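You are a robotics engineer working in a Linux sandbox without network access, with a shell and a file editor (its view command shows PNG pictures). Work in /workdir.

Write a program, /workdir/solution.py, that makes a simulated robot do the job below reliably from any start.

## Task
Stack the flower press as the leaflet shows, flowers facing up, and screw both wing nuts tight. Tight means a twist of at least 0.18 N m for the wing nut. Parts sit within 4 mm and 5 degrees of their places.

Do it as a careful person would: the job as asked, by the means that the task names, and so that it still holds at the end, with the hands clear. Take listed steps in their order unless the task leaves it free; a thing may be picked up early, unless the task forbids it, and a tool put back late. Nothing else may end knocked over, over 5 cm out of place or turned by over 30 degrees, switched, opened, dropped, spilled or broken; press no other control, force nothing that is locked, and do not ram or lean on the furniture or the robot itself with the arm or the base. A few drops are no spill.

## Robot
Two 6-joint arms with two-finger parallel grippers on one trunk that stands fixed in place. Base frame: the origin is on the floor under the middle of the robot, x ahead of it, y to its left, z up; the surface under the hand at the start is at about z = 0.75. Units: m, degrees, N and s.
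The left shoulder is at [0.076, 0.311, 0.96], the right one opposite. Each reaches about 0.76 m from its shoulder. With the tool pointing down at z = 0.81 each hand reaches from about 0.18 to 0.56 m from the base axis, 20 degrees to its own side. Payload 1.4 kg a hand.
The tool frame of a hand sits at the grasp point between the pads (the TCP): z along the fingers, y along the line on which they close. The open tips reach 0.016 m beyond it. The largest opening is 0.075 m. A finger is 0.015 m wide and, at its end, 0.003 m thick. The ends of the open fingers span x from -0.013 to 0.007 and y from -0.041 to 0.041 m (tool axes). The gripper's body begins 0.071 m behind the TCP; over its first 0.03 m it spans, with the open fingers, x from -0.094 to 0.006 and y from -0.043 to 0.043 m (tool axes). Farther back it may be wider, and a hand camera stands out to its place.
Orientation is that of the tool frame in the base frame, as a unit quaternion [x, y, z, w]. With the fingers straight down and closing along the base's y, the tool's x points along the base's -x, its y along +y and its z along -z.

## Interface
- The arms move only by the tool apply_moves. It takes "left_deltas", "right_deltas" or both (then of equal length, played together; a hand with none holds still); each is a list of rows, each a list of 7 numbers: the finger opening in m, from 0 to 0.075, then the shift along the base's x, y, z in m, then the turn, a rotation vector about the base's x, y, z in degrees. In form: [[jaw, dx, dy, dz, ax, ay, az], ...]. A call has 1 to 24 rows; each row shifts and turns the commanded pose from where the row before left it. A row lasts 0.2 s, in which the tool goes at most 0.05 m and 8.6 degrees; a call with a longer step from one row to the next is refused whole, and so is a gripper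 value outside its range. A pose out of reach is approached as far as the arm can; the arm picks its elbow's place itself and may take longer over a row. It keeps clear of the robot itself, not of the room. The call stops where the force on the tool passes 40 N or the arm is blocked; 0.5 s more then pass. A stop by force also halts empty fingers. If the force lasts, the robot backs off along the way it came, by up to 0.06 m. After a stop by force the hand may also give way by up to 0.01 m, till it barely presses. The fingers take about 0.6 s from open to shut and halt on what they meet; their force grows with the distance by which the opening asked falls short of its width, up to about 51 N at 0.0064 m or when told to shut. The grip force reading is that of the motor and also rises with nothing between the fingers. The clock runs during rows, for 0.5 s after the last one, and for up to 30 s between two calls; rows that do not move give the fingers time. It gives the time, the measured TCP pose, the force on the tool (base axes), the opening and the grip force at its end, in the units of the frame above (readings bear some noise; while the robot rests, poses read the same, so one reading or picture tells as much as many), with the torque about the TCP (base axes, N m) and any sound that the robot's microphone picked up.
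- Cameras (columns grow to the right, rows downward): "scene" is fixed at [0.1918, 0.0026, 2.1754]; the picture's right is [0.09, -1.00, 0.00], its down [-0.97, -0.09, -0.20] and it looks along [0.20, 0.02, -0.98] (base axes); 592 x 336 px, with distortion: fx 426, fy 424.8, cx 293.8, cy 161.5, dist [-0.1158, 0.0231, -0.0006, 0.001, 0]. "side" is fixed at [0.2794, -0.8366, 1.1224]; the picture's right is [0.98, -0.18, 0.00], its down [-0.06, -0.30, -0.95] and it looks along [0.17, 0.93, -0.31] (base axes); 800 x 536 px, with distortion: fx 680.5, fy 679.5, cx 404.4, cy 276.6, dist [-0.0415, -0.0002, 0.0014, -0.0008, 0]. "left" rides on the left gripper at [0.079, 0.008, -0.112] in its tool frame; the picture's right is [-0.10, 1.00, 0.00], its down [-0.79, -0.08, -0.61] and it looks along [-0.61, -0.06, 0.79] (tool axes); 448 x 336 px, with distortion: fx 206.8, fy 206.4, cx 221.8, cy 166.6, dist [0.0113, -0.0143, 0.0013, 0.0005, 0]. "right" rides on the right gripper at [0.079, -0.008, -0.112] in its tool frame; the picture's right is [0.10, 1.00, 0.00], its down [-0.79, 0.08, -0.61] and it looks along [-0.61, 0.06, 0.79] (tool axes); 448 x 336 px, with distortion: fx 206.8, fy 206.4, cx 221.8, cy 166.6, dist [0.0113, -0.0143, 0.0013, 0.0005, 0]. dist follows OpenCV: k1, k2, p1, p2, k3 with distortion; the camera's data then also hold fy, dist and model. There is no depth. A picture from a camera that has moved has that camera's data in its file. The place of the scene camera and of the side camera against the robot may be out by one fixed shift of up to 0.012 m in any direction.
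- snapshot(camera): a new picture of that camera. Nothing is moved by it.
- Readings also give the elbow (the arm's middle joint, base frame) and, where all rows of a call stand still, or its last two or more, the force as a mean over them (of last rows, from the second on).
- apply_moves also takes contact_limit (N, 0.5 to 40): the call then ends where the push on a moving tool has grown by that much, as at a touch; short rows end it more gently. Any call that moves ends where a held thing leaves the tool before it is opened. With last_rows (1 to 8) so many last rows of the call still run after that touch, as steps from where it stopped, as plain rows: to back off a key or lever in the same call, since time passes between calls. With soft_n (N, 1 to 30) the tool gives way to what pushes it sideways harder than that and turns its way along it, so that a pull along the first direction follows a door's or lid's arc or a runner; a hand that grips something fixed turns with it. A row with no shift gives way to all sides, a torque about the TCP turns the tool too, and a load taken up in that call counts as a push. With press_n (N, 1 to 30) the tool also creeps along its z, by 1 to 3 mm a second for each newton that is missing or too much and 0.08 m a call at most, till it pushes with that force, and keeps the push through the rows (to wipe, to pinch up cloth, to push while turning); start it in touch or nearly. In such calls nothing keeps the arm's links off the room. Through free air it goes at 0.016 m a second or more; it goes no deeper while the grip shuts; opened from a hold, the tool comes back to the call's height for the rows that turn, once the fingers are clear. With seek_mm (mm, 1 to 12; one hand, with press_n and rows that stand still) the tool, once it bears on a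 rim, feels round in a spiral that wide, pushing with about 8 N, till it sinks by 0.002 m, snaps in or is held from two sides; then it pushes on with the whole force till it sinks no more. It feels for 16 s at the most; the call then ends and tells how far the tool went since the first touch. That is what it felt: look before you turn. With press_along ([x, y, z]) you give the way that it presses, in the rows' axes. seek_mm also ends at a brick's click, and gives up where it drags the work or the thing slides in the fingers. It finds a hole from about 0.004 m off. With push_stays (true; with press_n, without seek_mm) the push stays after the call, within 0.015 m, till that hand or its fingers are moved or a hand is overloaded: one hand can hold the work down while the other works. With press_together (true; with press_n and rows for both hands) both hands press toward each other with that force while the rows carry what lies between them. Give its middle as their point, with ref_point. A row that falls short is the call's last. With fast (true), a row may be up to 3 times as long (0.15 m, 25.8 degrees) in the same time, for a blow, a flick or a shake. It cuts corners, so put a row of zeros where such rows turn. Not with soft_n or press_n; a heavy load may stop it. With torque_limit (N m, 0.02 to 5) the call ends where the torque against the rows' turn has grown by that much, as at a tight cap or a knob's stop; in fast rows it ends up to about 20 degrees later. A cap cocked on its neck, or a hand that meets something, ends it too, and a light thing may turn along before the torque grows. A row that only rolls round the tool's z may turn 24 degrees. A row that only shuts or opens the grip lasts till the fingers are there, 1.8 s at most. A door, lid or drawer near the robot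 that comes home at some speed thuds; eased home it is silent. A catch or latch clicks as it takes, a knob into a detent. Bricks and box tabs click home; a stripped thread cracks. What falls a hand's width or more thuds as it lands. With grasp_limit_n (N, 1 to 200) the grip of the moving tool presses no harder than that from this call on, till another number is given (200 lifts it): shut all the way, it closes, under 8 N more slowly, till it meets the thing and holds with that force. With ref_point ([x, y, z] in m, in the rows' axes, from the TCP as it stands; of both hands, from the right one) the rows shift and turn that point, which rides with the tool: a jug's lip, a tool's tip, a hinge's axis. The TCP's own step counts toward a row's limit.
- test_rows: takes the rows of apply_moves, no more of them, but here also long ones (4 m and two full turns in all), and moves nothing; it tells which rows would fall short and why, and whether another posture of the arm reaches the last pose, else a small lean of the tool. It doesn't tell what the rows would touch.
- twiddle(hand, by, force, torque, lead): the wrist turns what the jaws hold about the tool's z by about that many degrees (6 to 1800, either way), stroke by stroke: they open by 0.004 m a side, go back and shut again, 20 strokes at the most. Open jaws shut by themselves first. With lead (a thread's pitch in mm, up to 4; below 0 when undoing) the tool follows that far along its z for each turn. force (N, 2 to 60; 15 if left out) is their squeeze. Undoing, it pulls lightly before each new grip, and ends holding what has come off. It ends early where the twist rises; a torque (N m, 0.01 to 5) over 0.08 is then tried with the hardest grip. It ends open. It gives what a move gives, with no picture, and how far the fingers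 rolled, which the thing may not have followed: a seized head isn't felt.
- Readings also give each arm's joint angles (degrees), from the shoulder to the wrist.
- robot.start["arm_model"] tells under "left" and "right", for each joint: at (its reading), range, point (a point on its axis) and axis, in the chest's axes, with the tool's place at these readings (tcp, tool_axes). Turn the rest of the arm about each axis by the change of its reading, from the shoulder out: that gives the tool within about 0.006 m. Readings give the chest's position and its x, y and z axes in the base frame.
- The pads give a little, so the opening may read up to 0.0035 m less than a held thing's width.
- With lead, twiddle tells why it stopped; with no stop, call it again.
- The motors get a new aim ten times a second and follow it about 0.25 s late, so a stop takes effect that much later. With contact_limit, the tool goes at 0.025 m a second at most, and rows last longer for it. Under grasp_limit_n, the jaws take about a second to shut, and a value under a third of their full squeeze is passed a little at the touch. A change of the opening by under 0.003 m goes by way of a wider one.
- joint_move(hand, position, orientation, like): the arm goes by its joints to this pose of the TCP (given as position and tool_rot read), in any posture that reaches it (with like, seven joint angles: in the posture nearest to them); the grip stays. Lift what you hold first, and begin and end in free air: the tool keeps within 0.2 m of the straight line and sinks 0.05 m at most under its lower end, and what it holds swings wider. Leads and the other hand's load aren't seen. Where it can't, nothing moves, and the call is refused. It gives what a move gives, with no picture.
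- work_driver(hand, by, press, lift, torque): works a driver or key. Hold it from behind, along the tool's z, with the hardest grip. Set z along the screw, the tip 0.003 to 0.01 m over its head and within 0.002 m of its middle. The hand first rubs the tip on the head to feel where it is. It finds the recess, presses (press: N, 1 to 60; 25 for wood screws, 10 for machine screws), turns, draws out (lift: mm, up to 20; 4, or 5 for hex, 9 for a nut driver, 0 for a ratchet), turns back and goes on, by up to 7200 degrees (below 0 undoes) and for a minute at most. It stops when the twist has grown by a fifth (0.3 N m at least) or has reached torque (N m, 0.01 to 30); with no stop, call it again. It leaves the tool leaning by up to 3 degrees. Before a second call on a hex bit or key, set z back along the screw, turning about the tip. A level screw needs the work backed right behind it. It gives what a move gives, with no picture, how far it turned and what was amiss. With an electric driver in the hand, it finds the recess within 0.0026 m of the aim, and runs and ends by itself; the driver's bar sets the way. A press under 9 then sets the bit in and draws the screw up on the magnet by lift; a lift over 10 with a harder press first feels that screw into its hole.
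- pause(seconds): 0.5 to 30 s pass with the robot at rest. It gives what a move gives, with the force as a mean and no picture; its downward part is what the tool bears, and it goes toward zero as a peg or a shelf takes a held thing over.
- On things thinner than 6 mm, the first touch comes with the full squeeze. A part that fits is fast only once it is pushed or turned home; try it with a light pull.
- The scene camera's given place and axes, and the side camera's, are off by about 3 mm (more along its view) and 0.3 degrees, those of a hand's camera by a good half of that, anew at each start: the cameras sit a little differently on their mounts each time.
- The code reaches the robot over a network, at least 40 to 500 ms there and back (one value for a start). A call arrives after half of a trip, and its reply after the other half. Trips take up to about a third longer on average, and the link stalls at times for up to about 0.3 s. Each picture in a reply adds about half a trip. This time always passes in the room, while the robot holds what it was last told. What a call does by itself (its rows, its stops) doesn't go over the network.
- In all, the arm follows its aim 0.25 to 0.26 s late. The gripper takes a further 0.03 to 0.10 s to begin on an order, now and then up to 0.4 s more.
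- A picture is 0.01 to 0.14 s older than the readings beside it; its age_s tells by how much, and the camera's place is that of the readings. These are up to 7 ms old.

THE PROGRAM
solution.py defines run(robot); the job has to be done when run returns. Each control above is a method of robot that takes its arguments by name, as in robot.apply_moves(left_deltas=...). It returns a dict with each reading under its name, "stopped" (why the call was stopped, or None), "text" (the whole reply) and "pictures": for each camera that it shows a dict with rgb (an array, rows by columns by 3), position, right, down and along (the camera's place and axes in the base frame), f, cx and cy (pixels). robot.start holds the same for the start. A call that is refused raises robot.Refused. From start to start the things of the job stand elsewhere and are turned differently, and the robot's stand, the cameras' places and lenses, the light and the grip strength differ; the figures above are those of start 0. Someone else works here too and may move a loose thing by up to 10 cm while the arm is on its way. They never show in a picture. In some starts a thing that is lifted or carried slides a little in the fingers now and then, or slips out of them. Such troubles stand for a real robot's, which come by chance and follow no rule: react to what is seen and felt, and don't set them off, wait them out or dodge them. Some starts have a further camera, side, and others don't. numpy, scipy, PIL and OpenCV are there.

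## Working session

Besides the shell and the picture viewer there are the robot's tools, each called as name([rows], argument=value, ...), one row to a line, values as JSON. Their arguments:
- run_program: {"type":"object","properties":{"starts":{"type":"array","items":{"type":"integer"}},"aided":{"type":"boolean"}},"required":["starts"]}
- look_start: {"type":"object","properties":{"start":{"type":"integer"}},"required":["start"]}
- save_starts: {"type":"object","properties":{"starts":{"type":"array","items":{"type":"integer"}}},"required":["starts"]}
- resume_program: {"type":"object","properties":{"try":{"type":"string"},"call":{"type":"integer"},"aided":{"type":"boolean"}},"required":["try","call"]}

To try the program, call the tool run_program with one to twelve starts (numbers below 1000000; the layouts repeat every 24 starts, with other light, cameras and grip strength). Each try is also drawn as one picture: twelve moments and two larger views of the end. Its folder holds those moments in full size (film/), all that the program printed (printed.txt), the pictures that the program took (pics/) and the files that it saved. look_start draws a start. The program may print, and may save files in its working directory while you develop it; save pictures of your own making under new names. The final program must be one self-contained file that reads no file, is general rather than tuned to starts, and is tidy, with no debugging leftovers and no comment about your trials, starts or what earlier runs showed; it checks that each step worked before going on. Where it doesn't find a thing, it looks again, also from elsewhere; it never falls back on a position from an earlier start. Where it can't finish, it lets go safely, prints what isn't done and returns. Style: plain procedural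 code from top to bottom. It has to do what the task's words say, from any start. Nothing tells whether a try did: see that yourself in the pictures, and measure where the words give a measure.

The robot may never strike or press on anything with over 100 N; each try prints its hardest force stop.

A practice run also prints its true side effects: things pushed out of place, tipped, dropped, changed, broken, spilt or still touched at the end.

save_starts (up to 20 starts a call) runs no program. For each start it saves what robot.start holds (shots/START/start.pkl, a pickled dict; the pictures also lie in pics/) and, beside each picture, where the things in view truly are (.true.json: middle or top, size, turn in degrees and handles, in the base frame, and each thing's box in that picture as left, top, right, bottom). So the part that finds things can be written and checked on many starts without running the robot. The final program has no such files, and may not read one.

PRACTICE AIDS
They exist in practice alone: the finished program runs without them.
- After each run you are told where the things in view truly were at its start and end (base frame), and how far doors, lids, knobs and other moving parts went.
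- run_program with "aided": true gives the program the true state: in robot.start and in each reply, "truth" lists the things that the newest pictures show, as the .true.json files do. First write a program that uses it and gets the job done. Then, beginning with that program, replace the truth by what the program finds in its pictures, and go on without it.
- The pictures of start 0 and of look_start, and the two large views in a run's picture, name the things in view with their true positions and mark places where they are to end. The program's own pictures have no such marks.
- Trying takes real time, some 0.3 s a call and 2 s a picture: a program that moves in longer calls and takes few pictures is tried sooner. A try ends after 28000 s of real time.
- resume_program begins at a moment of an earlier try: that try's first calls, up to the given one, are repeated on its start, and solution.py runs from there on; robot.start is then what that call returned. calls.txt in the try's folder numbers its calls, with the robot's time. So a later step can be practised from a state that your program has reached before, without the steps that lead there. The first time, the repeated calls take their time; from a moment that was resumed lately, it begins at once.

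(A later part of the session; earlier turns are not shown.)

View /workdir/view/a.png

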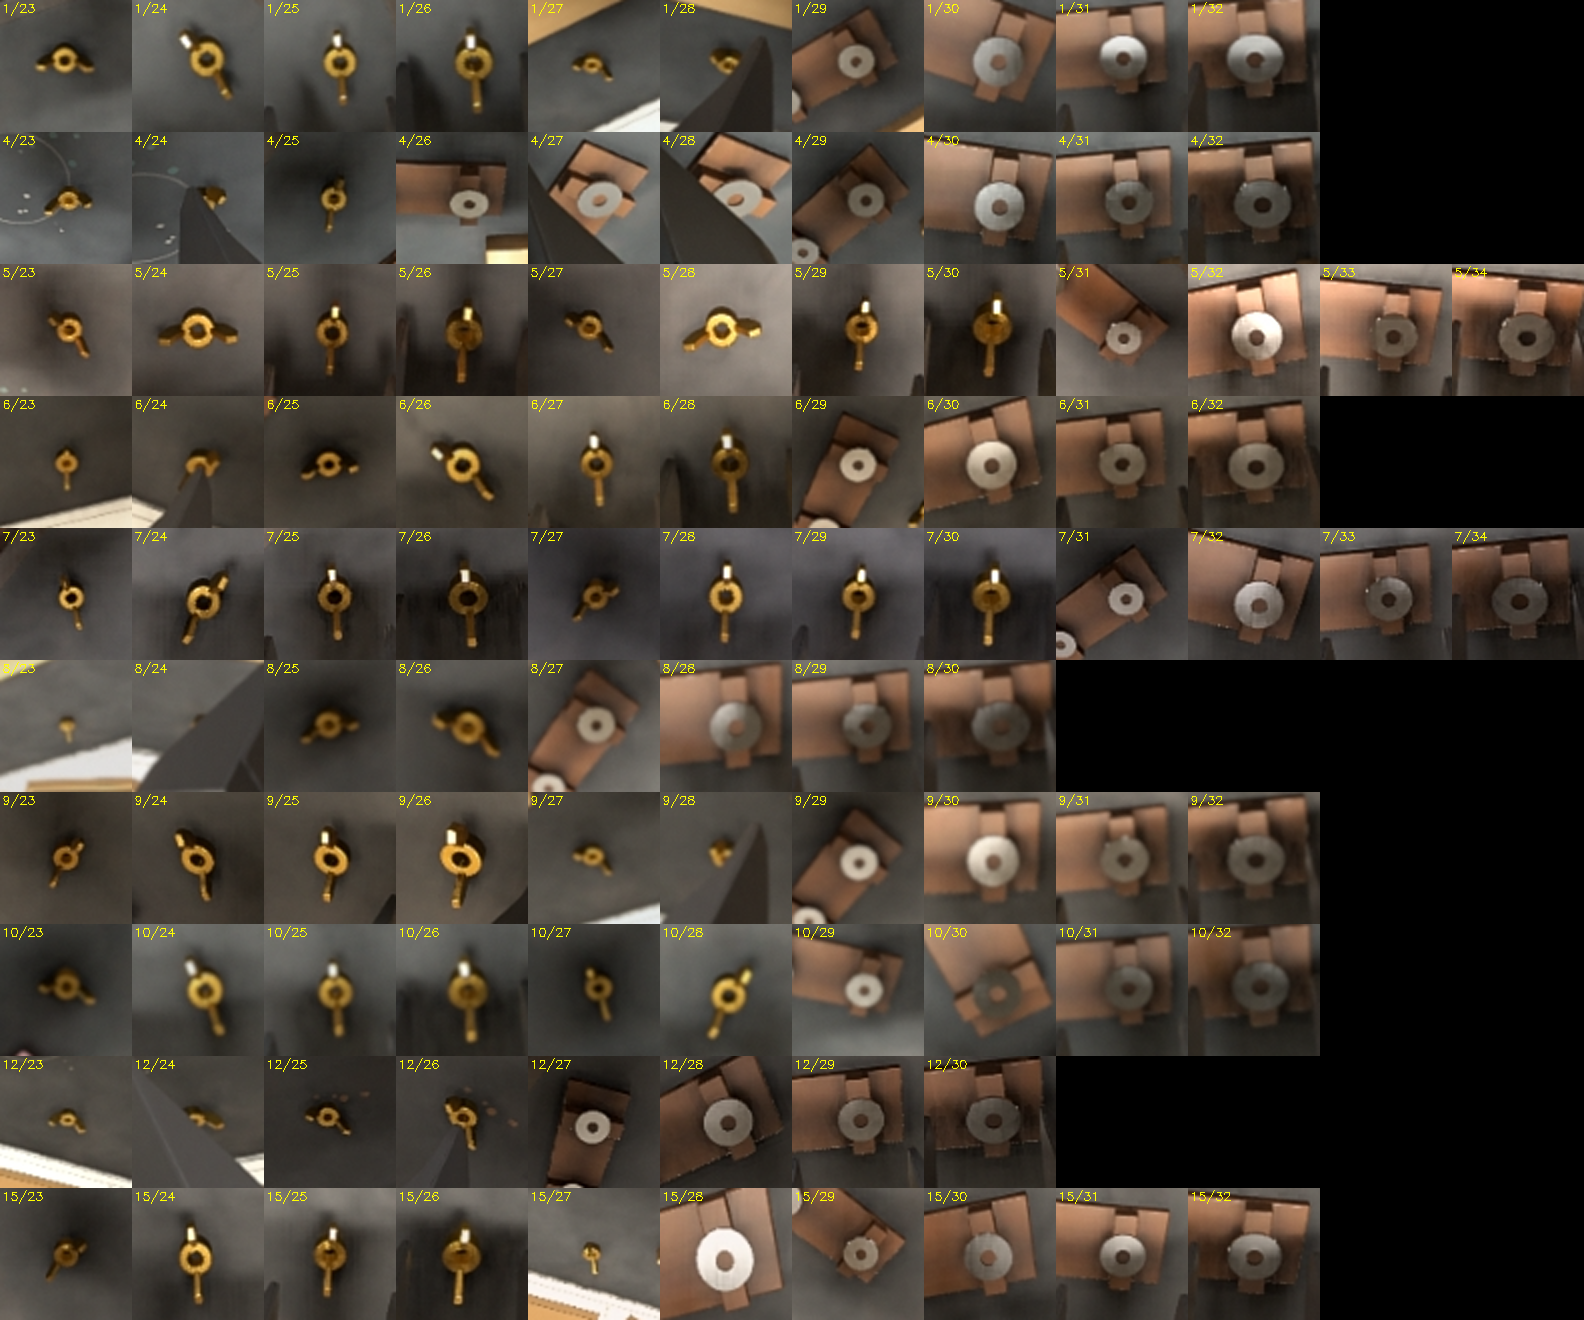

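```bash
cd /workdir && wc -l src/*.py && cat src/10_core.py
```

```text
  349 src/10_core.py
  316 src/20_vision.py
   92 src/25_table.py
  104 src/30_calib.py
  147 src/40_handle.py
  123 src/45_arrange.py
  192 src/50_stack.py
   35 src/95_dev.py
 1358 total
"""Stack the flower press, put on the washers and tighten the wing nuts.

Lengths are in metres and angles in degrees, unless a name says otherwise. A pose is a
4 x 4 matrix. The pose of a part is that of the middle of its top face, x along its length.
"""
import itertools

import cv2
import numpy as np
from scipy import ndimage
from scipy.spatial.transform import Rotation

SIDE = {'left': 1, 'right': -1}
PARTNER = {'left': 'right', 'right': 'left'}
TABLE = 0.75
REST_TOP, BASE_TOP = TABLE + 0.012, TABLE + 0.015
BOLT_X = 0.085
BOLT_HEIGHT = 0.040
GRIP_X = -0.078
HOLE_RADIUS = 0.004
BLOTTERS = ('pink', 'yellow', 'blue')
LEAFLET_ORDER = ('spacer', 'pink', 'spacer', 'yellow', 'spacer', 'blue', 'spacer', 'board')
SIZE = {'base': (0.22, 0.08, 0.015), 'board': (0.22, 0.058, 0.012), 'spacer': (0.2, 0.056, 0.003),
        **{colour: (0.2, 0.056, 0.002) for colour in BLOTTERS}}

UPPER_ARM, FOREARM, ELBOW_STRAIGHT = 0.264, 0.25224, np.radians(13.76)
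WRIST_TO_TCP = np.array([0.044, 0.0, 0.1663])
OPEN, TIP = 0.075, 0.016
# Centre and radius of balls round the hand's camera, the gripper's body and the wrist.
HAND_BALLS = np.array([(0.079, 0, -0.112, 0.025), (-0.085, 0.04, -0.085, 0.02), (-0.085, -0.04, -0.085, 0.02),
                       (0, 0.04, -0.085, 0.02), (0, -0.04, -0.085, 0.02), (-0.044, 0, -0.24, 0.08)])

state = {}


class Trouble(Exception):
    """A step did not work out."""


# ---------------------------------------------------------------- geometry

def shift(x=0.0, y=0.0, z=0.0):
    pose = np.eye(4)
    pose[:3, 3] = x, y, z
    return pose


def spin(axis, radians):
    pose = np.eye(4)
    i, j = (axis + 1) % 3, (axis + 2) % 3
    pose[i, i] = pose[j, j] = np.cos(radians)
    pose[j, i] = np.sin(radians)
    pose[i, j] = -pose[j, i]
    return pose


def turn(degrees):
    return spin(2, np.radians(degrees))


def twist(motion):
    """The pose for a shift and a rotation vector in radians."""
    pose = shift(*motion[:3])
    pose[:3, :3] = Rotation.from_rotvec(motion[3:]).as_matrix()
    return pose


def untwist(pose):
    return np.r_[pose[:3, 3], Rotation.from_matrix(pose[:3, :3]).as_rotvec()]


def adjoint(pose):
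    rotation = pose[:3, :3]
    return np.block([[rotation, np.cross(pose[:3, 3], rotation, axisb=0, axisc=0)], [np.zeros((3, 3)), rotation]])


def spread(mm, degrees):
    """Standard deviations for a twist."""
    return np.r_[np.ones(3) * mm / 1000, np.radians(np.ones(3) * degrees)]


def inverse(pose):
    return np.linalg.inv(pose)


def apply(pose, points):
    return np.asarray(points) @ pose[:3, :3].T + pose[:3, 3]


def wrap(degrees, period=360):
    return (degrees + period / 2) % period - period / 2


def yaw_of(pose):
    return np.degrees(np.arctan2(-pose[0, 1], pose[1, 1]))


def level(pose, z):
    return shift(*pose[:2, 3], z) @ turn(yaw_of(pose))


def distance(a, b):
    """The horizontal distance between two poses."""
    return np.linalg.norm(a[:2, 3] - b[:2, 3])


def hang(heading, pitch=0.0, roll=0.0):
    """The tool pointing down, its camera behind; pitch leans the fingers ahead, roll to the left."""
    return turn(heading) @ spin(0, np.radians(roll)) @ spin(1, np.radians(180 - pitch))


def corners(part, margin=0.0):
    length, width, thickness = SIZE[part['kind']]
    x, y = length / 2 + margin, width / 2 + margin
    top = [(x, y), (-x, y), (-x, -y), (x, -y)]
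    return apply(part['at'], [(*point, z) for z in (0, -thickness) for point in top])


def depth_inside(part, points):
    """How far points lie inside the footprint of a part; below 0 outside."""
    local = apply(inverse(level(part['at'], 0)), points)[..., :2]
    beyond = np.abs(local) - np.array(SIZE[part['kind']][:2]) / 2
    return -np.linalg.norm(np.maximum(beyond, 0), axis=-1) - np.minimum(beyond.max(-1), 0)


def face_points(part, fraction=(1.0, 1.0), count=(21, 7)):
    x, y = (np.linspace(-0.5, 0.5, n) * f * s for n, f, s in zip(count, fraction, SIZE[part['kind']]))
    return apply(part['at'], [(i, j, 0) for i in x for j in y])


# ---------------------------------------------------------------- the arms' kinematics

def shoulder(hand):
    return np.array([0.06, 0.3 * SIDE[hand], 0.96])


def forward(hand, joints):
    azimuth, lift, elbow, wrist, sway, roll = joints
    return (shift(*shoulder(hand)) @ spin(2, azimuth) @ shift(x=0.02) @ spin(1, lift) @ shift(z=UPPER_ARM)
            @ spin(1, elbow - ELBOW_STRAIGHT) @ shift(z=FOREARM) @ spin(1, wrist + ELBOW_STRAIGHT)
            @ shift(z=0.074) @ spin(0, -sway) @ spin(2, -roll) @ shift(*WRIST_TO_TCP))


def backward(hand, pose):
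    """Joint angles in radians for a pose, or an array of poses; out of reach the elbow comes out straight."""
    x, y, z = np.moveaxis(pose[..., :3, 3] - pose[..., :3, :3] @ WRIST_TO_TCP - shoulder(hand), -1, 0)
    azimuth = np.arctan2(y, x)
    cos, sin = np.cos(azimuth)[..., None], np.sin(azimuth)[..., None]
    ahead, left = cos * pose[..., 0, :] + sin * pose[..., 1, :], cos * pose[..., 1, :] - sin * pose[..., 0, :]
    slope = np.arctan2(ahead[..., 2], pose[..., 2, 2]) % (2 * np.pi)
    out, up = np.hypot(x, y) - 0.02 - 0.074 * np.sin(slope), z - 0.074 * np.cos(slope)
    bend = np.arccos(np.clip((out ** 2 + up ** 2 - UPPER_ARM ** 2 - FOREARM ** 2) / (2 * UPPER_ARM * FOREARM), -1, 1))
    lift = np.arctan2(out, up) - np.arctan2(FOREARM * np.sin(bend), UPPER_ARM + FOREARM * np.cos(bend))
    elbow = bend + ELBOW_STRAIGHT
    return np.stack([azimuth, lift, elbow, slope - lift - elbow, np.arcsin(left[..., 2]),
                     -np.arctan2(left[..., 0], left[..., 1])], -1)


# An arm's errors: joint offsets, sag of four joints, a shift of the tool, a twist of the camera
# on its mount, and the pixels by which bright faces bloom in its pictures.
ERROR_SPREAD = np.r_[np.radians([1.5, 1.5, 2, 4, 3, 3, 1, 1, 1, 1]), [0.005] * 3, spread(2.5, 0.25), 0.4]
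MIDDLE_JOINTS = np.radians([0, 10, 100, 70, 0, 0])


def joint_errors(joints, errors):
    lift, elbow, wrist, sway, roll = joints[1:]
    hand_lever = np.sin(lift + elbow + wrist)
    fore_lever = np.sin(lift + elbow - ELBOW_STRAIGHT) - 1 + 0.4 * hand_lever
    levers = [np.sin(lift) + 0.6 * fore_lever, fore_lever, hand_lever, np.sin(sway)]
    return errors[:6] + np.r_[0, errors[6:10] * levers, 0]


def arm_shift(hand, errors):
    bent = MIDDLE_JOINTS + joint_errors(MIDDLE_JOINTS, errors)
    return shift(*(forward(hand, MIDDLE_JOINTS) - forward(hand, bent))[:3, 3] + errors[10:13])


def true_pose(hand, reading, errors=None):
    errors = state['errors'][hand] if errors is None else errors
    joints = backward(hand, reading)
    bent = forward(hand, joints + joint_errors(joints, errors))
    return arm_shift(hand, errors) @ bent @ inverse(forward(hand, joints)) @ reading


def joints_for(hand, pose):
    """What the joints read when the tool truly is at this pose."""
    errors = state['errors'][hand]
    joints = backward(hand, inverse(state['shift'][hand]) @ pose)
    return joints - joint_errors(joints - joint_errors(joints, errors), errors)


def wall_gap(poses):
    return state['wall'] - (poses[..., 1, :3] @ HAND_BALLS[:, :3].T + HAND_BALLS[:, 3]).max(-1) - poses[..., 1, 3]


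def ease(hand, poses):
    """By how many degrees the joints stay inside their working range; below 0 a pose is out of reach."""
    joints = np.degrees(backward(hand, inverse(state['shift'][hand]) @ poses))
    margin = np.minimum(joints - [-100, -50, 34, -80, -78, -110], [100, 110, 160, 80, 78, 110] - joints).min(-1)
    return np.minimum(margin, 1000 * wall_gap(poses))


def azimuth_of(hand, pose):
    x, y = pose[:2, 3] - shoulder(hand)[:2]
    return np.degrees(np.arctan2(y, x))


def radius_of(hand, pose):
    return np.linalg.norm(pose[:2, 3] - shoulder(hand)[:2])


# ---------------------------------------------------------------- moving

def reading_of(hand):
    pose = shift(*state['reply'][hand + '_position'])
    pose[:3, :3] = Rotation.from_quat(state['reply'][hand + '_tool_rot']).as_matrix()
    return pose


def tool_at(hand):
    return true_pose(hand, reading_of(hand))


def aim_of(hand):
    return true_pose(hand, state['command'][hand])


def width_of(hand):
    return state['reply'][hand + '_width']


def follow(hand, poses, **options):
    """Play true tool poses, one a row. Returns why the robot stopped early, or None."""
    commands = [state['command'][hand]] + [forward(hand, joints_for(hand, pose)) for pose in poses]
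    rows = []
    for old, new in zip(commands, commands[1:]):
        step = np.r_[new[:3, 3] - old[:3, 3], np.degrees(untwist(new @ inverse(old))[3:])]
        count = int(max(np.linalg.norm(step[:3]) / 0.048, np.linalg.norm(step[3:]) / 8.4)) + 1
        rows += [[state['jaw'][hand], *(step / count).tolist()]] * count
    state['command'][hand] = commands[-1]
    for first in range(0, len(rows), 24):
        state['reply'] = state['robot'].apply_moves(**{hand + '_deltas': rows[first:first + 24]}, **options)
        if state['reply']['stopped']:
            state['command'][hand] = reading_of(hand)
            break
    return state['reply']['stopped']


def to_polar(hand, pose):
    centre = apply(pose, -WRIST_TO_TCP) - shoulder(hand)
    azimuth, heading = np.degrees(np.arctan2(centre[1], centre[0])), yaw_of(pose)
    local = turn(-heading) @ pose
    pitch, roll = np.arctan2(local[0, 2], -local[0, 0]), np.arcsin(local[2, 1])
    return np.array([azimuth, np.hypot(*centre[:2]), pose[2, 3], wrap(heading - azimuth), *np.degrees([pitch, roll])])


def from_polar(hand, polar):
    azimuth, radius, z, heading, pitch, roll = polar
    pose = hang(azimuth + heading, pitch, roll)
    pose[:3, 3] = shoulder(hand) + turn(azimuth)[:3, 0] * radius + pose[:3, :3] @ WRIST_TO_TCP
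    pose[2, 3] = z
    return pose


def eased(count):
    t = np.arange(1, count + 1) / count
    return t ** 3 * (10 - 15 * t + 6 * t * t)


def path(hand, start, goal, speed=0.2, least=3):
    """A smooth way that swings the wrist round the shoulder, so that it stays in reach."""
    a, b = to_polar(hand, start), to_polar(hand, goal)
    swing = np.linalg.norm((b - a)[3:] + [b[0] - a[0], 0, 0])
    seconds = max(np.linalg.norm((goal - start)[:3, 3]) / speed, swing / (200 * speed)) * 1.9
    return [from_polar(hand, a + (b - a) * t) for t in eased(max(least, int(np.ceil(seconds / 0.2))))]


def move(hand, *goals, speed=0.2, jaw=None, settle=0):
    if jaw is not None:
        state['jaw'][hand] = jaw
    poses = [aim_of(hand)]
    for goal in goals:
        poses += path(hand, poses[-1], goal, speed)
    stopped = follow(hand, poses[1:] + poses[-1:] * settle)
    if stopped:
        raise Trouble(f'the {hand} arm was stopped: {stopped}')


def within_reach(hand, pose, margin=0):
    """The pose, drawn in toward the shoulder as far as the elbow needs."""
    polar = to_polar(hand, pose)
    while polar[1] > 0.25 and np.degrees(joints_for(hand, from_polar(hand, polar))[2]) < 30 + margin:
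        polar[1] -= 0.002
    return from_polar(hand, polar)


def raised(hand, pose, by):
    return within_reach(hand, shift(z=by) @ pose)


def travel(hand, goal, height=0.86, speed=0.2, jaw=None, settle=2):
    """Go up, across and down."""
    stops = [raised(hand, pose, height - pose[2, 3]) for pose in (aim_of(hand), goal) if pose[2, 3] < height - 0.005]
    move(hand, *stops, goal, speed=speed, jaw=jaw, settle=settle)


def nudge(pose, goal, actual, gain=1.0):
    """Correct a pose by the way from actual to goal."""
    moved = twist(np.r_[0, 0, 0, gain * untwist(goal @ inverse(actual))[3:]]) @ pose
    moved[:3, 3] = pose[:3, 3] + gain * (goal - actual)[:3, 3]
    return moved


def steer(hand, goal, speed=0.1, gain=1.0):
    """Move the command by the way that the tool still has to go."""
    move(hand, nudge(aim_of(hand), goal, tool_at(hand), gain), speed=speed, settle=1)


def trim(hand, goal, tolerance=0.0015):
    """Work off what the soft joints leave of a move."""
    for _ in range(4):
        error = untwist(inverse(goal) @ tool_at(hand))
        if np.linalg.norm(error[:3]) < tolerance and np.linalg.norm(error[3:]) < np.radians(0.8):
            break
        steer(hand, goal, gain=0.8)


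def set_jaw(hand, opening, **options):
    state['jaw'][hand] = opening
    follow(hand, [aim_of(hand)], **options)
    return width_of(hand)


def park(hand):
    """Swing an arm out of the scene camera's view, keeping off the wall."""
    poses = [from_polar(hand, (azimuth * SIDE[hand], 0.24, 0.99, -20 * SIDE[hand], 0, 0)) for azimuth in (50, 40, 30, 20)]
    goal = next((pose for pose in poses if wall_gap(pose) > 0.015), poses[-1])
    if np.linalg.norm((goal - aim_of(hand))[:3, 3]) > 0.03:
        travel(hand, goal, settle=0)


def begin(robot):
    state.update(robot=robot, reply=robot.start, scene_twist=np.zeros(6), wall=0.5, stack=[], nuts=[], held=None,
                 errors={hand: np.zeros(len(ERROR_SPREAD)) for hand in SIDE},
                 shift={hand: np.eye(4) for hand in SIDE}, jaw={hand: OPEN for hand in SIDE})
    state['command'] = {hand: reading_of(hand) for hand in SIDE}
    state['mount'] = {hand: inverse(reading_of(hand)) @ given_pose(robot.start['pictures'][hand]) for hand in SIDE}
```

```bash
cd /workdir && cat src/20_vision.py src/25_table.py
```

```text
# ---------------------------------------------------------------- pictures

def given_pose(picture):
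    pose = shift(*picture['position'])
    pose[:3, :3] = Rotation.from_matrix(np.array([picture[axis] for axis in ('right', 'down', 'along')]).T).as_matrix()
    return pose


def camera_on(hand, tool, errors=None):
    errors = state['errors'][hand] if errors is None else errors
    return tool @ state['mount'][hand] @ twist(errors[13:19])


def project(view, points):
    local = apply(inverse(view['at']), points)
    depth = np.maximum(local[..., 2], 1e-3)
    x, y = local[..., 0] / depth, local[..., 1] / depth
    lens = view['lens']
    k1, k2, p1, p2, k3 = lens.get('dist', np.zeros(5))
    r2 = np.minimum(x * x + y * y, 2.5)
    radial = 1 + r2 * (k1 + r2 * (k2 + r2 * k3))
    u = x * radial + 2 * p1 * x * y + p2 * (r2 + 2 * x * x)
    v = y * radial + 2 * p2 * x * y + p1 * (r2 + 2 * y * y)
    return np.stack([lens['f'] * u + lens['cx'], lens.get('fy', lens['f']) * v + lens['cy']], -1)


def sample(image, pixels, border=cv2.BORDER_REPLICATE):
    grid = np.clip(pixels, -999, 9999).astype(np.float32).reshape(len(pixels), -1, 2)
    return cv2.remap(image, grid, None, cv2.INTER_LINEAR, borderMode=border).reshape(pixels.shape[:-1] + image.shape[2:])


def seen(view, pixels):
    return sample(view['clear'], pixels, cv2.BORDER_CONSTANT) > 0.99


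def without(view, *bodies, margin=3):
    """The view, less what these convex bodies (arrays of points) hide."""
    hidden = np.zeros(view['clear'].shape, np.uint8)
    for points in bodies:
        depth = apply(inverse(view['at']), points)[:, 2] - 0.01
        front, behind = np.flatnonzero(depth > 0), np.flatnonzero(depth <= 0)
        if not len(front):
            continue
        cuts = [(points[i] * depth[j] - points[j] * depth[i]) / (depth[j] - depth[i]) for i in front for j in behind]
        pixels = project(view, np.array([*points[front], *cuts]))
        hull = cv2.convexHull(pixels.round().astype(np.int32))
        cv2.fillPoly(hidden, [hull], 1)
        cv2.polylines(hidden, [hull], True, 1, max(1, 2 * margin - 1))
    return {**view, 'clear': view['clear'] * (1 - hidden)}


def gripper_bodies(opening):
    """The fingers and the gripper's body, as points in the tool frame."""
    finger = [(0.004, 0, 0.016), (-0.006, 0, 0.016), (0.004, 0.003, 0.016), (0.004, 0.014, -0.03),
              (0.004, 0.026, -0.064), (0.004, 0, -0.064), (-0.04, 0.003, -0.028), (-0.088, 0.008, -0.06)]
    body = [(x, y, z) for x in (0.004, -0.094) for y in (-0.045, 0.045) for z in (-0.064, -0.13)]
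    return [np.array(body)] + [(np.array(finger) + [0, opening / 2, 0]) * [1, side, 1] for side in (1, -1)]


def arm_bodies(hand):
    """The links of an arm, as points in the base frame."""
    tool = tool_at(hand)
    centre = apply(tool, -WRIST_TO_TCP)
    joints = [shoulder(hand), state['reply'][hand + '_elbow'], centre - 0.074 * tool[:3, 2], centre - [0, 0, 0.11]]
    ball = np.array(list(itertools.product((-0.04, 0.04), repeat=3)))
    links = [np.r_[ball + a, ball + b] for a, b in zip(joints, joints[1:])]
    return links + [apply(tool, body) for body in (*gripper_bodies(OPEN), ball / 2 + state['mount'][hand][:3, 3])]


def take_view(camera):
    picture = state['robot'].snapshot(camera=camera)['pictures'][camera]
    image = picture['rgb'].astype(np.float32)
    clear = np.zeros(image.shape[:2], np.float32)
    clear[2:-2, 2:-2] = 1
    view = {'camera': camera, 'image': image, 'clear': clear, 'bloom': 0.0,
            'lens': {key: picture[key] for key in ('f', 'fy', 'cx', 'cy', 'dist') if key in picture}}
    if camera not in SIDE:
        view.update(given=given_pose(picture), at=given_pose(picture) @ twist(state['scene_twist']))
        return without(view, *arm_bodies('left'), *arm_bodies('right'), margin=1)
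    reading = given_pose(picture) @ inverse(state['mount'][camera])
    tool = true_pose(camera, reading)
    view.update(reading=reading, tool=tool, at=camera_on(camera, tool), bloom=state['errors'][camera][19])
    return without(view, *(apply(tool, body) for body in gripper_bodies(width_of(camera))), margin=5)


def from_above(view, frame, size, step):
    """The picture laid on the xy plane of a frame (rows along x), and where it is valid."""
    x, y = np.meshgrid(*(np.arange(-s / 2, s / 2 + step / 2, step) for s in size), indexing='ij')
    pixels = project(view, apply(frame, np.stack([x, y, 0 * x], -1)))
    return sample(view['image'], pixels), seen(view, pixels)


# ---------------------------------------------------------------- fitting outlines

def outline(kind, step=0.005, holes=True):
    """Points round a part's top face, their outward normals, and the side (4: a hole) of each."""
    length, width, _ = SIZE[kind]
    rows = []
    for side, (nx, ny) in enumerate([(1, 0), (-1, 0), (0, 1), (0, -1)]):
        half = (width if nx else length) / 2 - 0.004
        for s in np.linspace(-half, half, int(2 * half / step * (1.5 if nx else 1)) + 1):
            rows.append((nx * length / 2 + abs(ny) * s, ny * width / 2 + abs(nx) * s, 0, nx, ny, 0, side))
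    if holes and kind != 'base':
        for x, angle in itertools.product((BOLT_X, -BOLT_X), np.arange(12) * np.pi / 6):
            nx, ny = np.cos(angle), np.sin(angle)
            rows.append((x - nx * HOLE_RADIUS, -ny * HOLE_RADIUS, 0, nx, ny, 0, 4))
    rows = np.array(rows)
    return rows[:, :3], rows[:, 3:6], rows[:, 6].astype(int)


def contrast(inside, outside, any_colour):
    """How much an edge stands out; a face counts as brighter than its visible sides and the table."""
    step = inside - outside
    brighter = step.mean(-1)
    return np.where(any_colour, np.maximum(brighter, 0.8 * np.sqrt((step ** 2).mean(-1))), brighter)


def measure_edges(view, pose, model, reach):
    """Look for each edge point up to reach pixels along its normal.

    Gives the pixels by which the edge lies outside the model (nan where there is none), their
    derivatives by a twist of the part, and which points are in view.
    """
    local, local_normals, sides = model
    points, normals = apply(pose, local), local_normals @ pose[:3, :3].T
    pixels = project(view, points)
    moves = np.stack([project(view, points + 1e-4 * axis) - pixels for axis in pose[:3, :3].T], -1) / 1e-4
    along = np.einsum('nij,nj->ni', moves, np.cross([0, 0, 1], local_normals))
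    across = np.stack([along[:, 1], -along[:, 0]], -1) / (np.linalg.norm(along, axis=1, keepdims=True) + 1e-9)
    gradient = np.einsum('ni,nij->nj', across, moves)
    flip = np.sign((gradient * local_normals).sum(1, keepdims=True))
    across, gradient = across * flip, gradient * flip

    offsets = np.arange(-reach - 1.25, reach + 1.3, 0.5)
    image = cv2.GaussianBlur(view['image'], (0, 0), 0.5 + reach / 12)
    profile = sample(image, pixels[:, None] + across[:, None] * offsets[:, None])
    side_hidden = (((view['at'][:3, 3] - points) * normals).sum(1) < 0) & (sides < 4)
    strength = contrast(profile[:, :-3], profile[:, 3:], side_hidden[:, None])
    middles = offsets[1:-4] + 0.75
    before, here, after = strength[:, :-2], strength[:, 1:-1], strength[:, 2:]
    peaks = (here >= before) & (here > after) & (here > 5)
    merit = np.where(peaks, np.sqrt(np.clip(here, 0, 60)) * np.exp(-0.8 * (middles / reach) ** 2), 0)
    best = np.arange(len(local)), merit.argmax(1)
    found = middles[best[1]] + 0.25 * (before - after)[best] / np.minimum((before - 2 * here + after)[best], -1e-6)
    visible = seen(view, pixels) & seen(view, pixels + 2 * across) & seen(view, pixels - 2 * across)
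    visible &= (sides < 4) | ((gradient * local_normals).sum(1) * HOLE_RADIUS > 2)
    usable = visible & (merit[best] > 0) & seen(view, pixels + across * np.clip(found, -reach, reach)[:, None])
    return np.where(usable, found - view['bloom'], np.nan), np.c_[gradient, np.cross(local, gradient)], visible


def weights_for(misses, scale):
    return np.where(np.isnan(misses), 0, 1 / (1 + (np.nan_to_num(misses) / scale) ** 2) ** 2)


def refine(view, part, freedom, reaches=(6, 4, 2.5, 2.5, 2), pivot=0.0):
    """Fit a part's pose to the edges in a view. Its 'fit' is the share of the outline that agrees.

    The freedom is that of a twist about a pivot on the part's long axis.
    """
    model = outline(part['kind'])
    prior = adjoint(shift(-pivot)).T @ np.diag(freedom ** -2.0) @ adjoint(shift(-pivot))
    pose = part['at']
    for reach in reaches:
        misses, slopes, visible = measure_edges(view, pose, model, reach)
        step = np.zeros(6)
        for scale in (reach, reach / 2, reach / 3):
            weighted = slopes.T * weights_for(misses - slopes @ step, scale)
            pull = prior @ untwist(inverse(part['at']) @ pose)
            step = np.linalg.solve(weighted @ slopes + prior, weighted @ np.nan_to_num(misses) - pull)
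        pose = pose @ twist(step)
    agree = np.abs(np.nan_to_num(misses - slopes @ step, nan=9)) < 1
    sides = [agree[visible & (model[2] == side)] for side in range(5)]
    left = np.nan_to_num(misses - slopes @ step)
    equations = np.c_[slopes, np.ones(len(left)), left] * np.sqrt(weights_for(misses - slopes @ step, 0.7))[:, None]
    return {**part, 'at': pose, 'fit': agree.sum() / max(visible.sum(), 20), 'equations': equations,
            'sides': np.array([s.mean() if len(s) > 3 else np.nan for s in sides])}


def sound(fit, least=0.75):
    return fit['fit'] > least and not np.any(fit['sides'][:4] < 0.35)


def search(view, parts, pivot, freedom, any_colour=False):
    """The twist about a pivot that lays the outlines of the parts best on the picture."""
    points, normals = [], []
    for part in parts:
        local, local_normals, sides = outline(part['kind'], 0.012, holes=False)
        local, local_normals = (np.r_[rows, rows[sides < 2]] for rows in (local, local_normals))
        pose = inverse(pivot) @ part['at']
        points.append(apply(pose, local))
        normals.append(local_normals @ pose[:3, :3].T)
    points, normals = np.concatenate(points), np.concatenate(normals)
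    image = cv2.GaussianBlur(view['image'], (0, 0), 1.2)
    dice = np.random.default_rng(0)
    mean, deviation = np.zeros(6), np.diag(freedom)
    for gap in np.linspace(max(0.007, freedom[0]), 0.002, 12):
        tries = mean + dice.standard_normal((400, 6)) @ deviation
        turns = Rotation.from_rotvec(tries[:, 3:]).as_matrix().transpose(0, 2, 1)
        pixels = [project(view, apply(pivot, (points + side * gap * normals) @ turns + tries[:, None, :3]))
                  for side in (-1, 1)]
        inside, outside = (sample(image, p) for p in pixels)
        evidence = np.clip(contrast(inside, outside, any_colour) / 40, -0.5, 1) * (inside.max(-1) > 90)
        scores = np.where(seen(view, pixels[0]) & seen(view, pixels[1]), evidence, 0.4).sum(1)
        elite = tries[np.argsort(((tries / freedom) ** 2).sum(1) * 0.5 - scores)[:25]]
        mean = elite.mean(0)
        deviation = np.linalg.cholesky(0.85 * np.cov(elite.T) + 0.15 * deviation.T @ deviation).T
    return pivot @ twist(mean) @ inverse(pivot)


# ---------------------------------------------------------------- the whole table

MAP_MIDDLE, MAP_SIZE, MAP_STEP = (0.54, 0.0), (0.72, 1.44), 0.002


def map_pixels(points):
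    """Column and row on the map of the table."""
    return ((np.asarray(points)[..., :2] - MAP_MIDDLE + np.array(MAP_SIZE) / 2) / MAP_STEP)[..., ::-1]


def table_map(view, z):
    return from_above(view, shift(*MAP_MIDDLE, z), MAP_SIZE, MAP_STEP)


def rectangles(image, bright):
    """The likeliest places on the map for bright rectangles of the parts' sizes, best first."""
    image = cv2.GaussianBlur(image, (0, 0), 0.7)
    dx, dy = (cv2.Sobel(image, -1, axis, 1 - axis, ksize=1) for axis in (0, 1))
    tensor = np.dstack([(dx * dx).sum(2), 2 * (dx * dy).sum(2), (dy * dy).sum(2)]).reshape(-1, 3)
    solid = cv2.morphologyEx(bright.astype(np.uint8), cv2.MORPH_CLOSE, np.ones((7, 7)))
    middles = np.flatnonzero(cv2.distanceTransform(solid, cv2.DIST_L2, 3) * MAP_STEP > 0.016)[::2]
    columns, candidates = image.shape[1], []
    for kind in ('base', 'board', 'spacer'):
        points, normals, sides = outline(kind, 0.016, holes=False)
        face = face_points({'kind': kind, 'at': np.eye(4)}, (0.9, 0.65), (5, 3))
        scores, angles = np.zeros(bright.size, np.float32), np.zeros(bright.size)
        for angle in range(0, 180, 2):
            rim, inside = ((apply(turn(angle), p)[:, :2] / MAP_STEP).round().astype(int) @ [columns, 1]
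                           for p in (points, face))
            spots = middles[solid.take(middles[:, None] + inside, mode='clip').sum(1) >= len(inside) - 1]
            nx, ny, _ = apply(turn(angle), normals).T
            power = (tensor.take(spots[:, None] + rim, axis=0, mode='clip') * np.c_[nx * nx, nx * ny, ny * ny]).sum(2)
            edge = [np.sqrt(np.clip(power[:, sides == side] / 2500, 0, 1)).mean(1) for side in range(4)]
            score = 0.2 * (edge[0] + edge[1]) + 0.6 * np.sqrt(edge[2] * edge[3])
            better = score > scores[spots]
            scores[spots[better]], angles[spots[better]] = score[better], angle
        scores = scores.reshape(bright.shape)
        for row, column in np.argwhere((scores > 0.55) & (scores == cv2.dilate(scores, np.ones((7, 7))))):
            x, y = np.array([row, column]) * MAP_STEP + MAP_MIDDLE - np.array(MAP_SIZE) / 2
            pose = shift(x, y, REST_TOP + 0.003) @ turn(angles[row * columns + column])
            candidates.append({'kind': kind, 'at': pose, 'score': scores[row, column]})
    return sorted(candidates, key=lambda candidate: -candidate['score'])


def colour_name(view, part):
    """Which blotter this is, told by its flower; 'spacer' for a plain face."""
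    pixels = project(view, face_points(part, (0.72, 0.7), (48, 13)))
    colours = sample(view['image'], pixels)[seen(view, pixels)]
    if len(colours) < 300:
        return None
    paper = np.percentile(colours, 75, axis=0)
    shade = np.log((colours + 8) / (paper + 8))
    tint = shade - shade.mean(1, keepdims=True)
    petals = (np.linalg.norm(tint, axis=1) > 0.12) & (tint[:, 1] < 0.4 * np.abs(tint).max(1)) & (shade.mean(1) < -0.12)
    if petals.mean() < 0.04:
        return 'spacer'
    red, green, blue = colours[petals].mean(0)
    hue = np.degrees(np.arctan2(np.sqrt(3) * (green - blue), 2 * red - green - blue))
    return 'yellow' if hue > 8 else 'pink' if hue > -45 else 'blue'


def overlap(part, other, margin=0.0):
    return (depth_inside(other, face_points(part)) > -margin).mean()


def light_and_dark(image, valid):
    """Masks of what is bright enough to be a part, and of what is as dark as the table."""
    light = image.max(2)
    rows, columns = (slice(*sorted(map_pixels([(0.34, -0.45), (0.68, 0.45)])[:, i].astype(int))) for i in (1, 0))
    usual = np.percentile(light[rows, columns][valid[rows, columns]], 40)
    ground = cv2.morphologyEx(cv2.blur(light, (7, 7)), cv2.MORPH_OPEN, np.ones((91, 91)))
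    dark = light < 1.25 * np.clip(ground, 0.85 * usual, 1.2 * usual) + 8
    pale = cv2.morphologyEx((~dark | ~valid).astype(np.uint8), cv2.MORPH_CLOSE, np.ones((5, 5)))
    leaflet_and_walls = cv2.morphologyEx(pale, cv2.MORPH_OPEN, np.ones((81, 81))) > 0
    return ~dark & valid & ~leaflet_and_walls, dark & valid


def find_parts(view):
    """The base, the board and the plates that a view of the whole table shows."""
    image, valid = table_map(view, REST_TOP + 0.003)
    bright, dark = light_and_dark(image, valid)
    candidates = rectangles(image, bright)
    for part in candidates:
        local, normals, _ = outline(part['kind'], 0.01, holes=False)
        part['apart'] = sample(dark.astype(np.float32), map_pixels(apply(part['at'], local + 0.012 * normals))).mean()
    found = []
    for kind, least_score, least_apart in (('base', 0.72, 0.6), ('spacer', 0.85, 0.7), ('board', 0.62, 0.2),
                                           ('spacer', 0.75, 0.55)):
        for part in candidates:
            if part['kind'] != kind or part['score'] < least_score or part['apart'] < least_apart:
                continue
            if any(overlap(part, other) > (0.5 if other['kind'] == 'base' else 0.75) for other in found):
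                continue
            fit = refine(view, part, spread([5, 5, 0.1], [0.1, 0.1, 3]), (2, 1.5, 1.5))
            if kind == 'board' and (colour_name(view, fit) in BLOTTERS or np.any(fit['sides'][:2] < 0.2)):
                continue
            found.append(fit)
            if kind != 'spacer':
                break
    bare = without(view, *(corners(part) for part in found if part['kind'] == 'board'), margin=2)
    found = [{**part, 'kind': colour_name(bare, part)} if part['kind'] == 'spacer' else part for part in found]
    for part in found:
        part['covered'] = any(other['kind'] == 'board' and other is not part and overlap(other, part, 0.004) > 0
                              for other in found if part['kind'])
    return [part for part in found if part['kind']]


def map_points(pixels):
    return np.asarray(pixels)[..., ::-1] * MAP_STEP + MAP_MIDDLE - np.array(MAP_SIZE) / 2


def map_grid():
    rows, columns = (round(size / MAP_STEP) + 1 for size in MAP_SIZE)
    x, y = np.moveaxis(map_points(np.dstack(np.meshgrid(np.arange(columns), np.arange(rows)))), -1, 0)
    return np.dstack([x, y, np.full(x.shape, TABLE)])


def disc(diameter):
    return cv2.getStructuringElement(cv2.MORPH_ELLIPSE, (int(diameter / MAP_STEP) | 1,) * 2)


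def shade_and_tint(image):
    shade = np.log(image + 8)
    return shade.mean(-1), shade - shade.mean(-1, keepdims=True)


def oddness(image, ground):
    """How unlike its background each pixel is."""
    (shade, tint), (ground_shade, ground_tint) = shade_and_tint(image), shade_and_tint(ground)
    return np.hypot(shade - ground_shade, 3 * np.linalg.norm(tint - ground_tint, axis=-1))


def table_colour(view):
    """The map of a view, where it shows anything, and where that is of the table's colour."""
    image, valid = table_map(view, TABLE + 0.005)
    image = cv2.GaussianBlur(image, (0, 0), 1)
    dark = light_and_dark(image, valid)[1]
    x, y, _ = np.moveaxis(map_grid(), -1, 0)
    tint = shade_and_tint(image)[1]
    usual = np.median(tint[dark & (np.abs(x - 0.52) < 0.16) & (np.abs(y) < 0.4)], axis=0)
    return image, valid, dark & (np.linalg.norm(tint - usual, axis=2) < 0.1)


def find_edges(view):
    """Note the table's near edge, and its left edge, where the wall stands."""
    _, valid, like_table = table_colour(view)
    labels, _ = ndimage.label(cv2.morphologyEx(like_table.astype(np.uint8), cv2.MORPH_OPEN, disc(0.016)))
    wide = (labels > 0) & (np.bincount(labels.ravel())[labels] * MAP_STEP ** 2 > 0.02)
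    x, y, _ = np.moveaxis(map_grid(), -1, 0)
    across, along = np.abs(x - 0.56) < 0.18, (np.abs(y) > 0.15) & (np.abs(y + 0.06) < 0.36)
    state['wall'] = max(state['wall'], y[0, (wide & across).sum(0) > 0.35 * (valid & across).sum(0) + 10][-1])
    state['near_edge'] = x[(wide & along).sum(1) > 0.2 * (valid & along).sum(1) + 5, 0][0]


def odd_map(view):
    """How unlike bare table each place on the map looks; 1 where it is hidden or off the table."""
    image, valid, like_table = table_colour(view)
    weight = cv2.GaussianBlur(like_table.astype(np.float32), (0, 0), 10) + 1e-6
    odd = oddness(image, cv2.GaussianBlur(image * like_table[..., None], (0, 0), 10) / weight[..., None])
    x, y, _ = np.moveaxis(map_grid(), -1, 0)
    odd[(weight < 0.05) | ~valid | (x < state['near_edge']) | (y > state['wall'] - 0.01)] = 1
    return np.minimum(odd, 1)


def lone_spots(odd):
    """The places of small things that stand alone, likeliest first."""
    smooth = cv2.GaussianBlur(odd, (0, 0), 1.5)
    lone = smooth - 2 * ndimage.percentile_filter(smooth, 80, footprint=disc(0.042) > np.pad(disc(0.038), 1))
    peaks = np.argwhere((lone > 0.04) & (lone == cv2.dilate(lone, disc(0.04))) & (map_grid()[..., 0] < 0.82))
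    return [map_points(peak[::-1]) for peak in sorted(peaks, key=lambda peak: -lone[tuple(peak)])]


def footprint(part, margin):
    return depth_inside(part, map_grid()) > -margin


def bare_table(*views):
    """Where one of the views shows bare table and no wing nut is known to stand."""
    bare = np.any([odd_map(view) < 0.3 for view in views], axis=0)
    bare = cv2.morphologyEx(bare.astype(np.uint8), cv2.MORPH_CLOSE, disc(0.007)) > 0
    for nut in state['nuts']:
        bare &= np.linalg.norm(map_grid() - nut[:3, 3], axis=2) > 0.024
    return bare


def free_places(kind, bare, least):
    """Poses for a part on the bare table, and the gap that each leaves to other things."""
    room = cv2.distanceTransform(bare.astype(np.uint8), cv2.DIST_L2, 3) * MAP_STEP
    middles = map_grid()[::3, ::4][room[::3, ::4] > SIZE[kind][1] / 2 + least]
    middles = middles[middles[:, 0] < 0.66] + [0, 0, SIZE[kind][2]]
    points = face_points({'kind': kind, 'at': np.eye(4)}, count=(15, 5))
    places, gaps = [], []
    for yaw in range(0, 180, 6):
        gap = sample(room, map_pixels(middles[:, None] + apply(turn(yaw), points)), cv2.BORDER_CONSTANT).min(1)
        poses = np.tile(turn(yaw), ((gap > least).sum(), 1, 1))
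        poses[:, :3, 3] = middles[gap > least]
        places.append(poses)
        gaps.append(gap[gap > least])
    return np.concatenate(places), np.concatenate(gaps)
```

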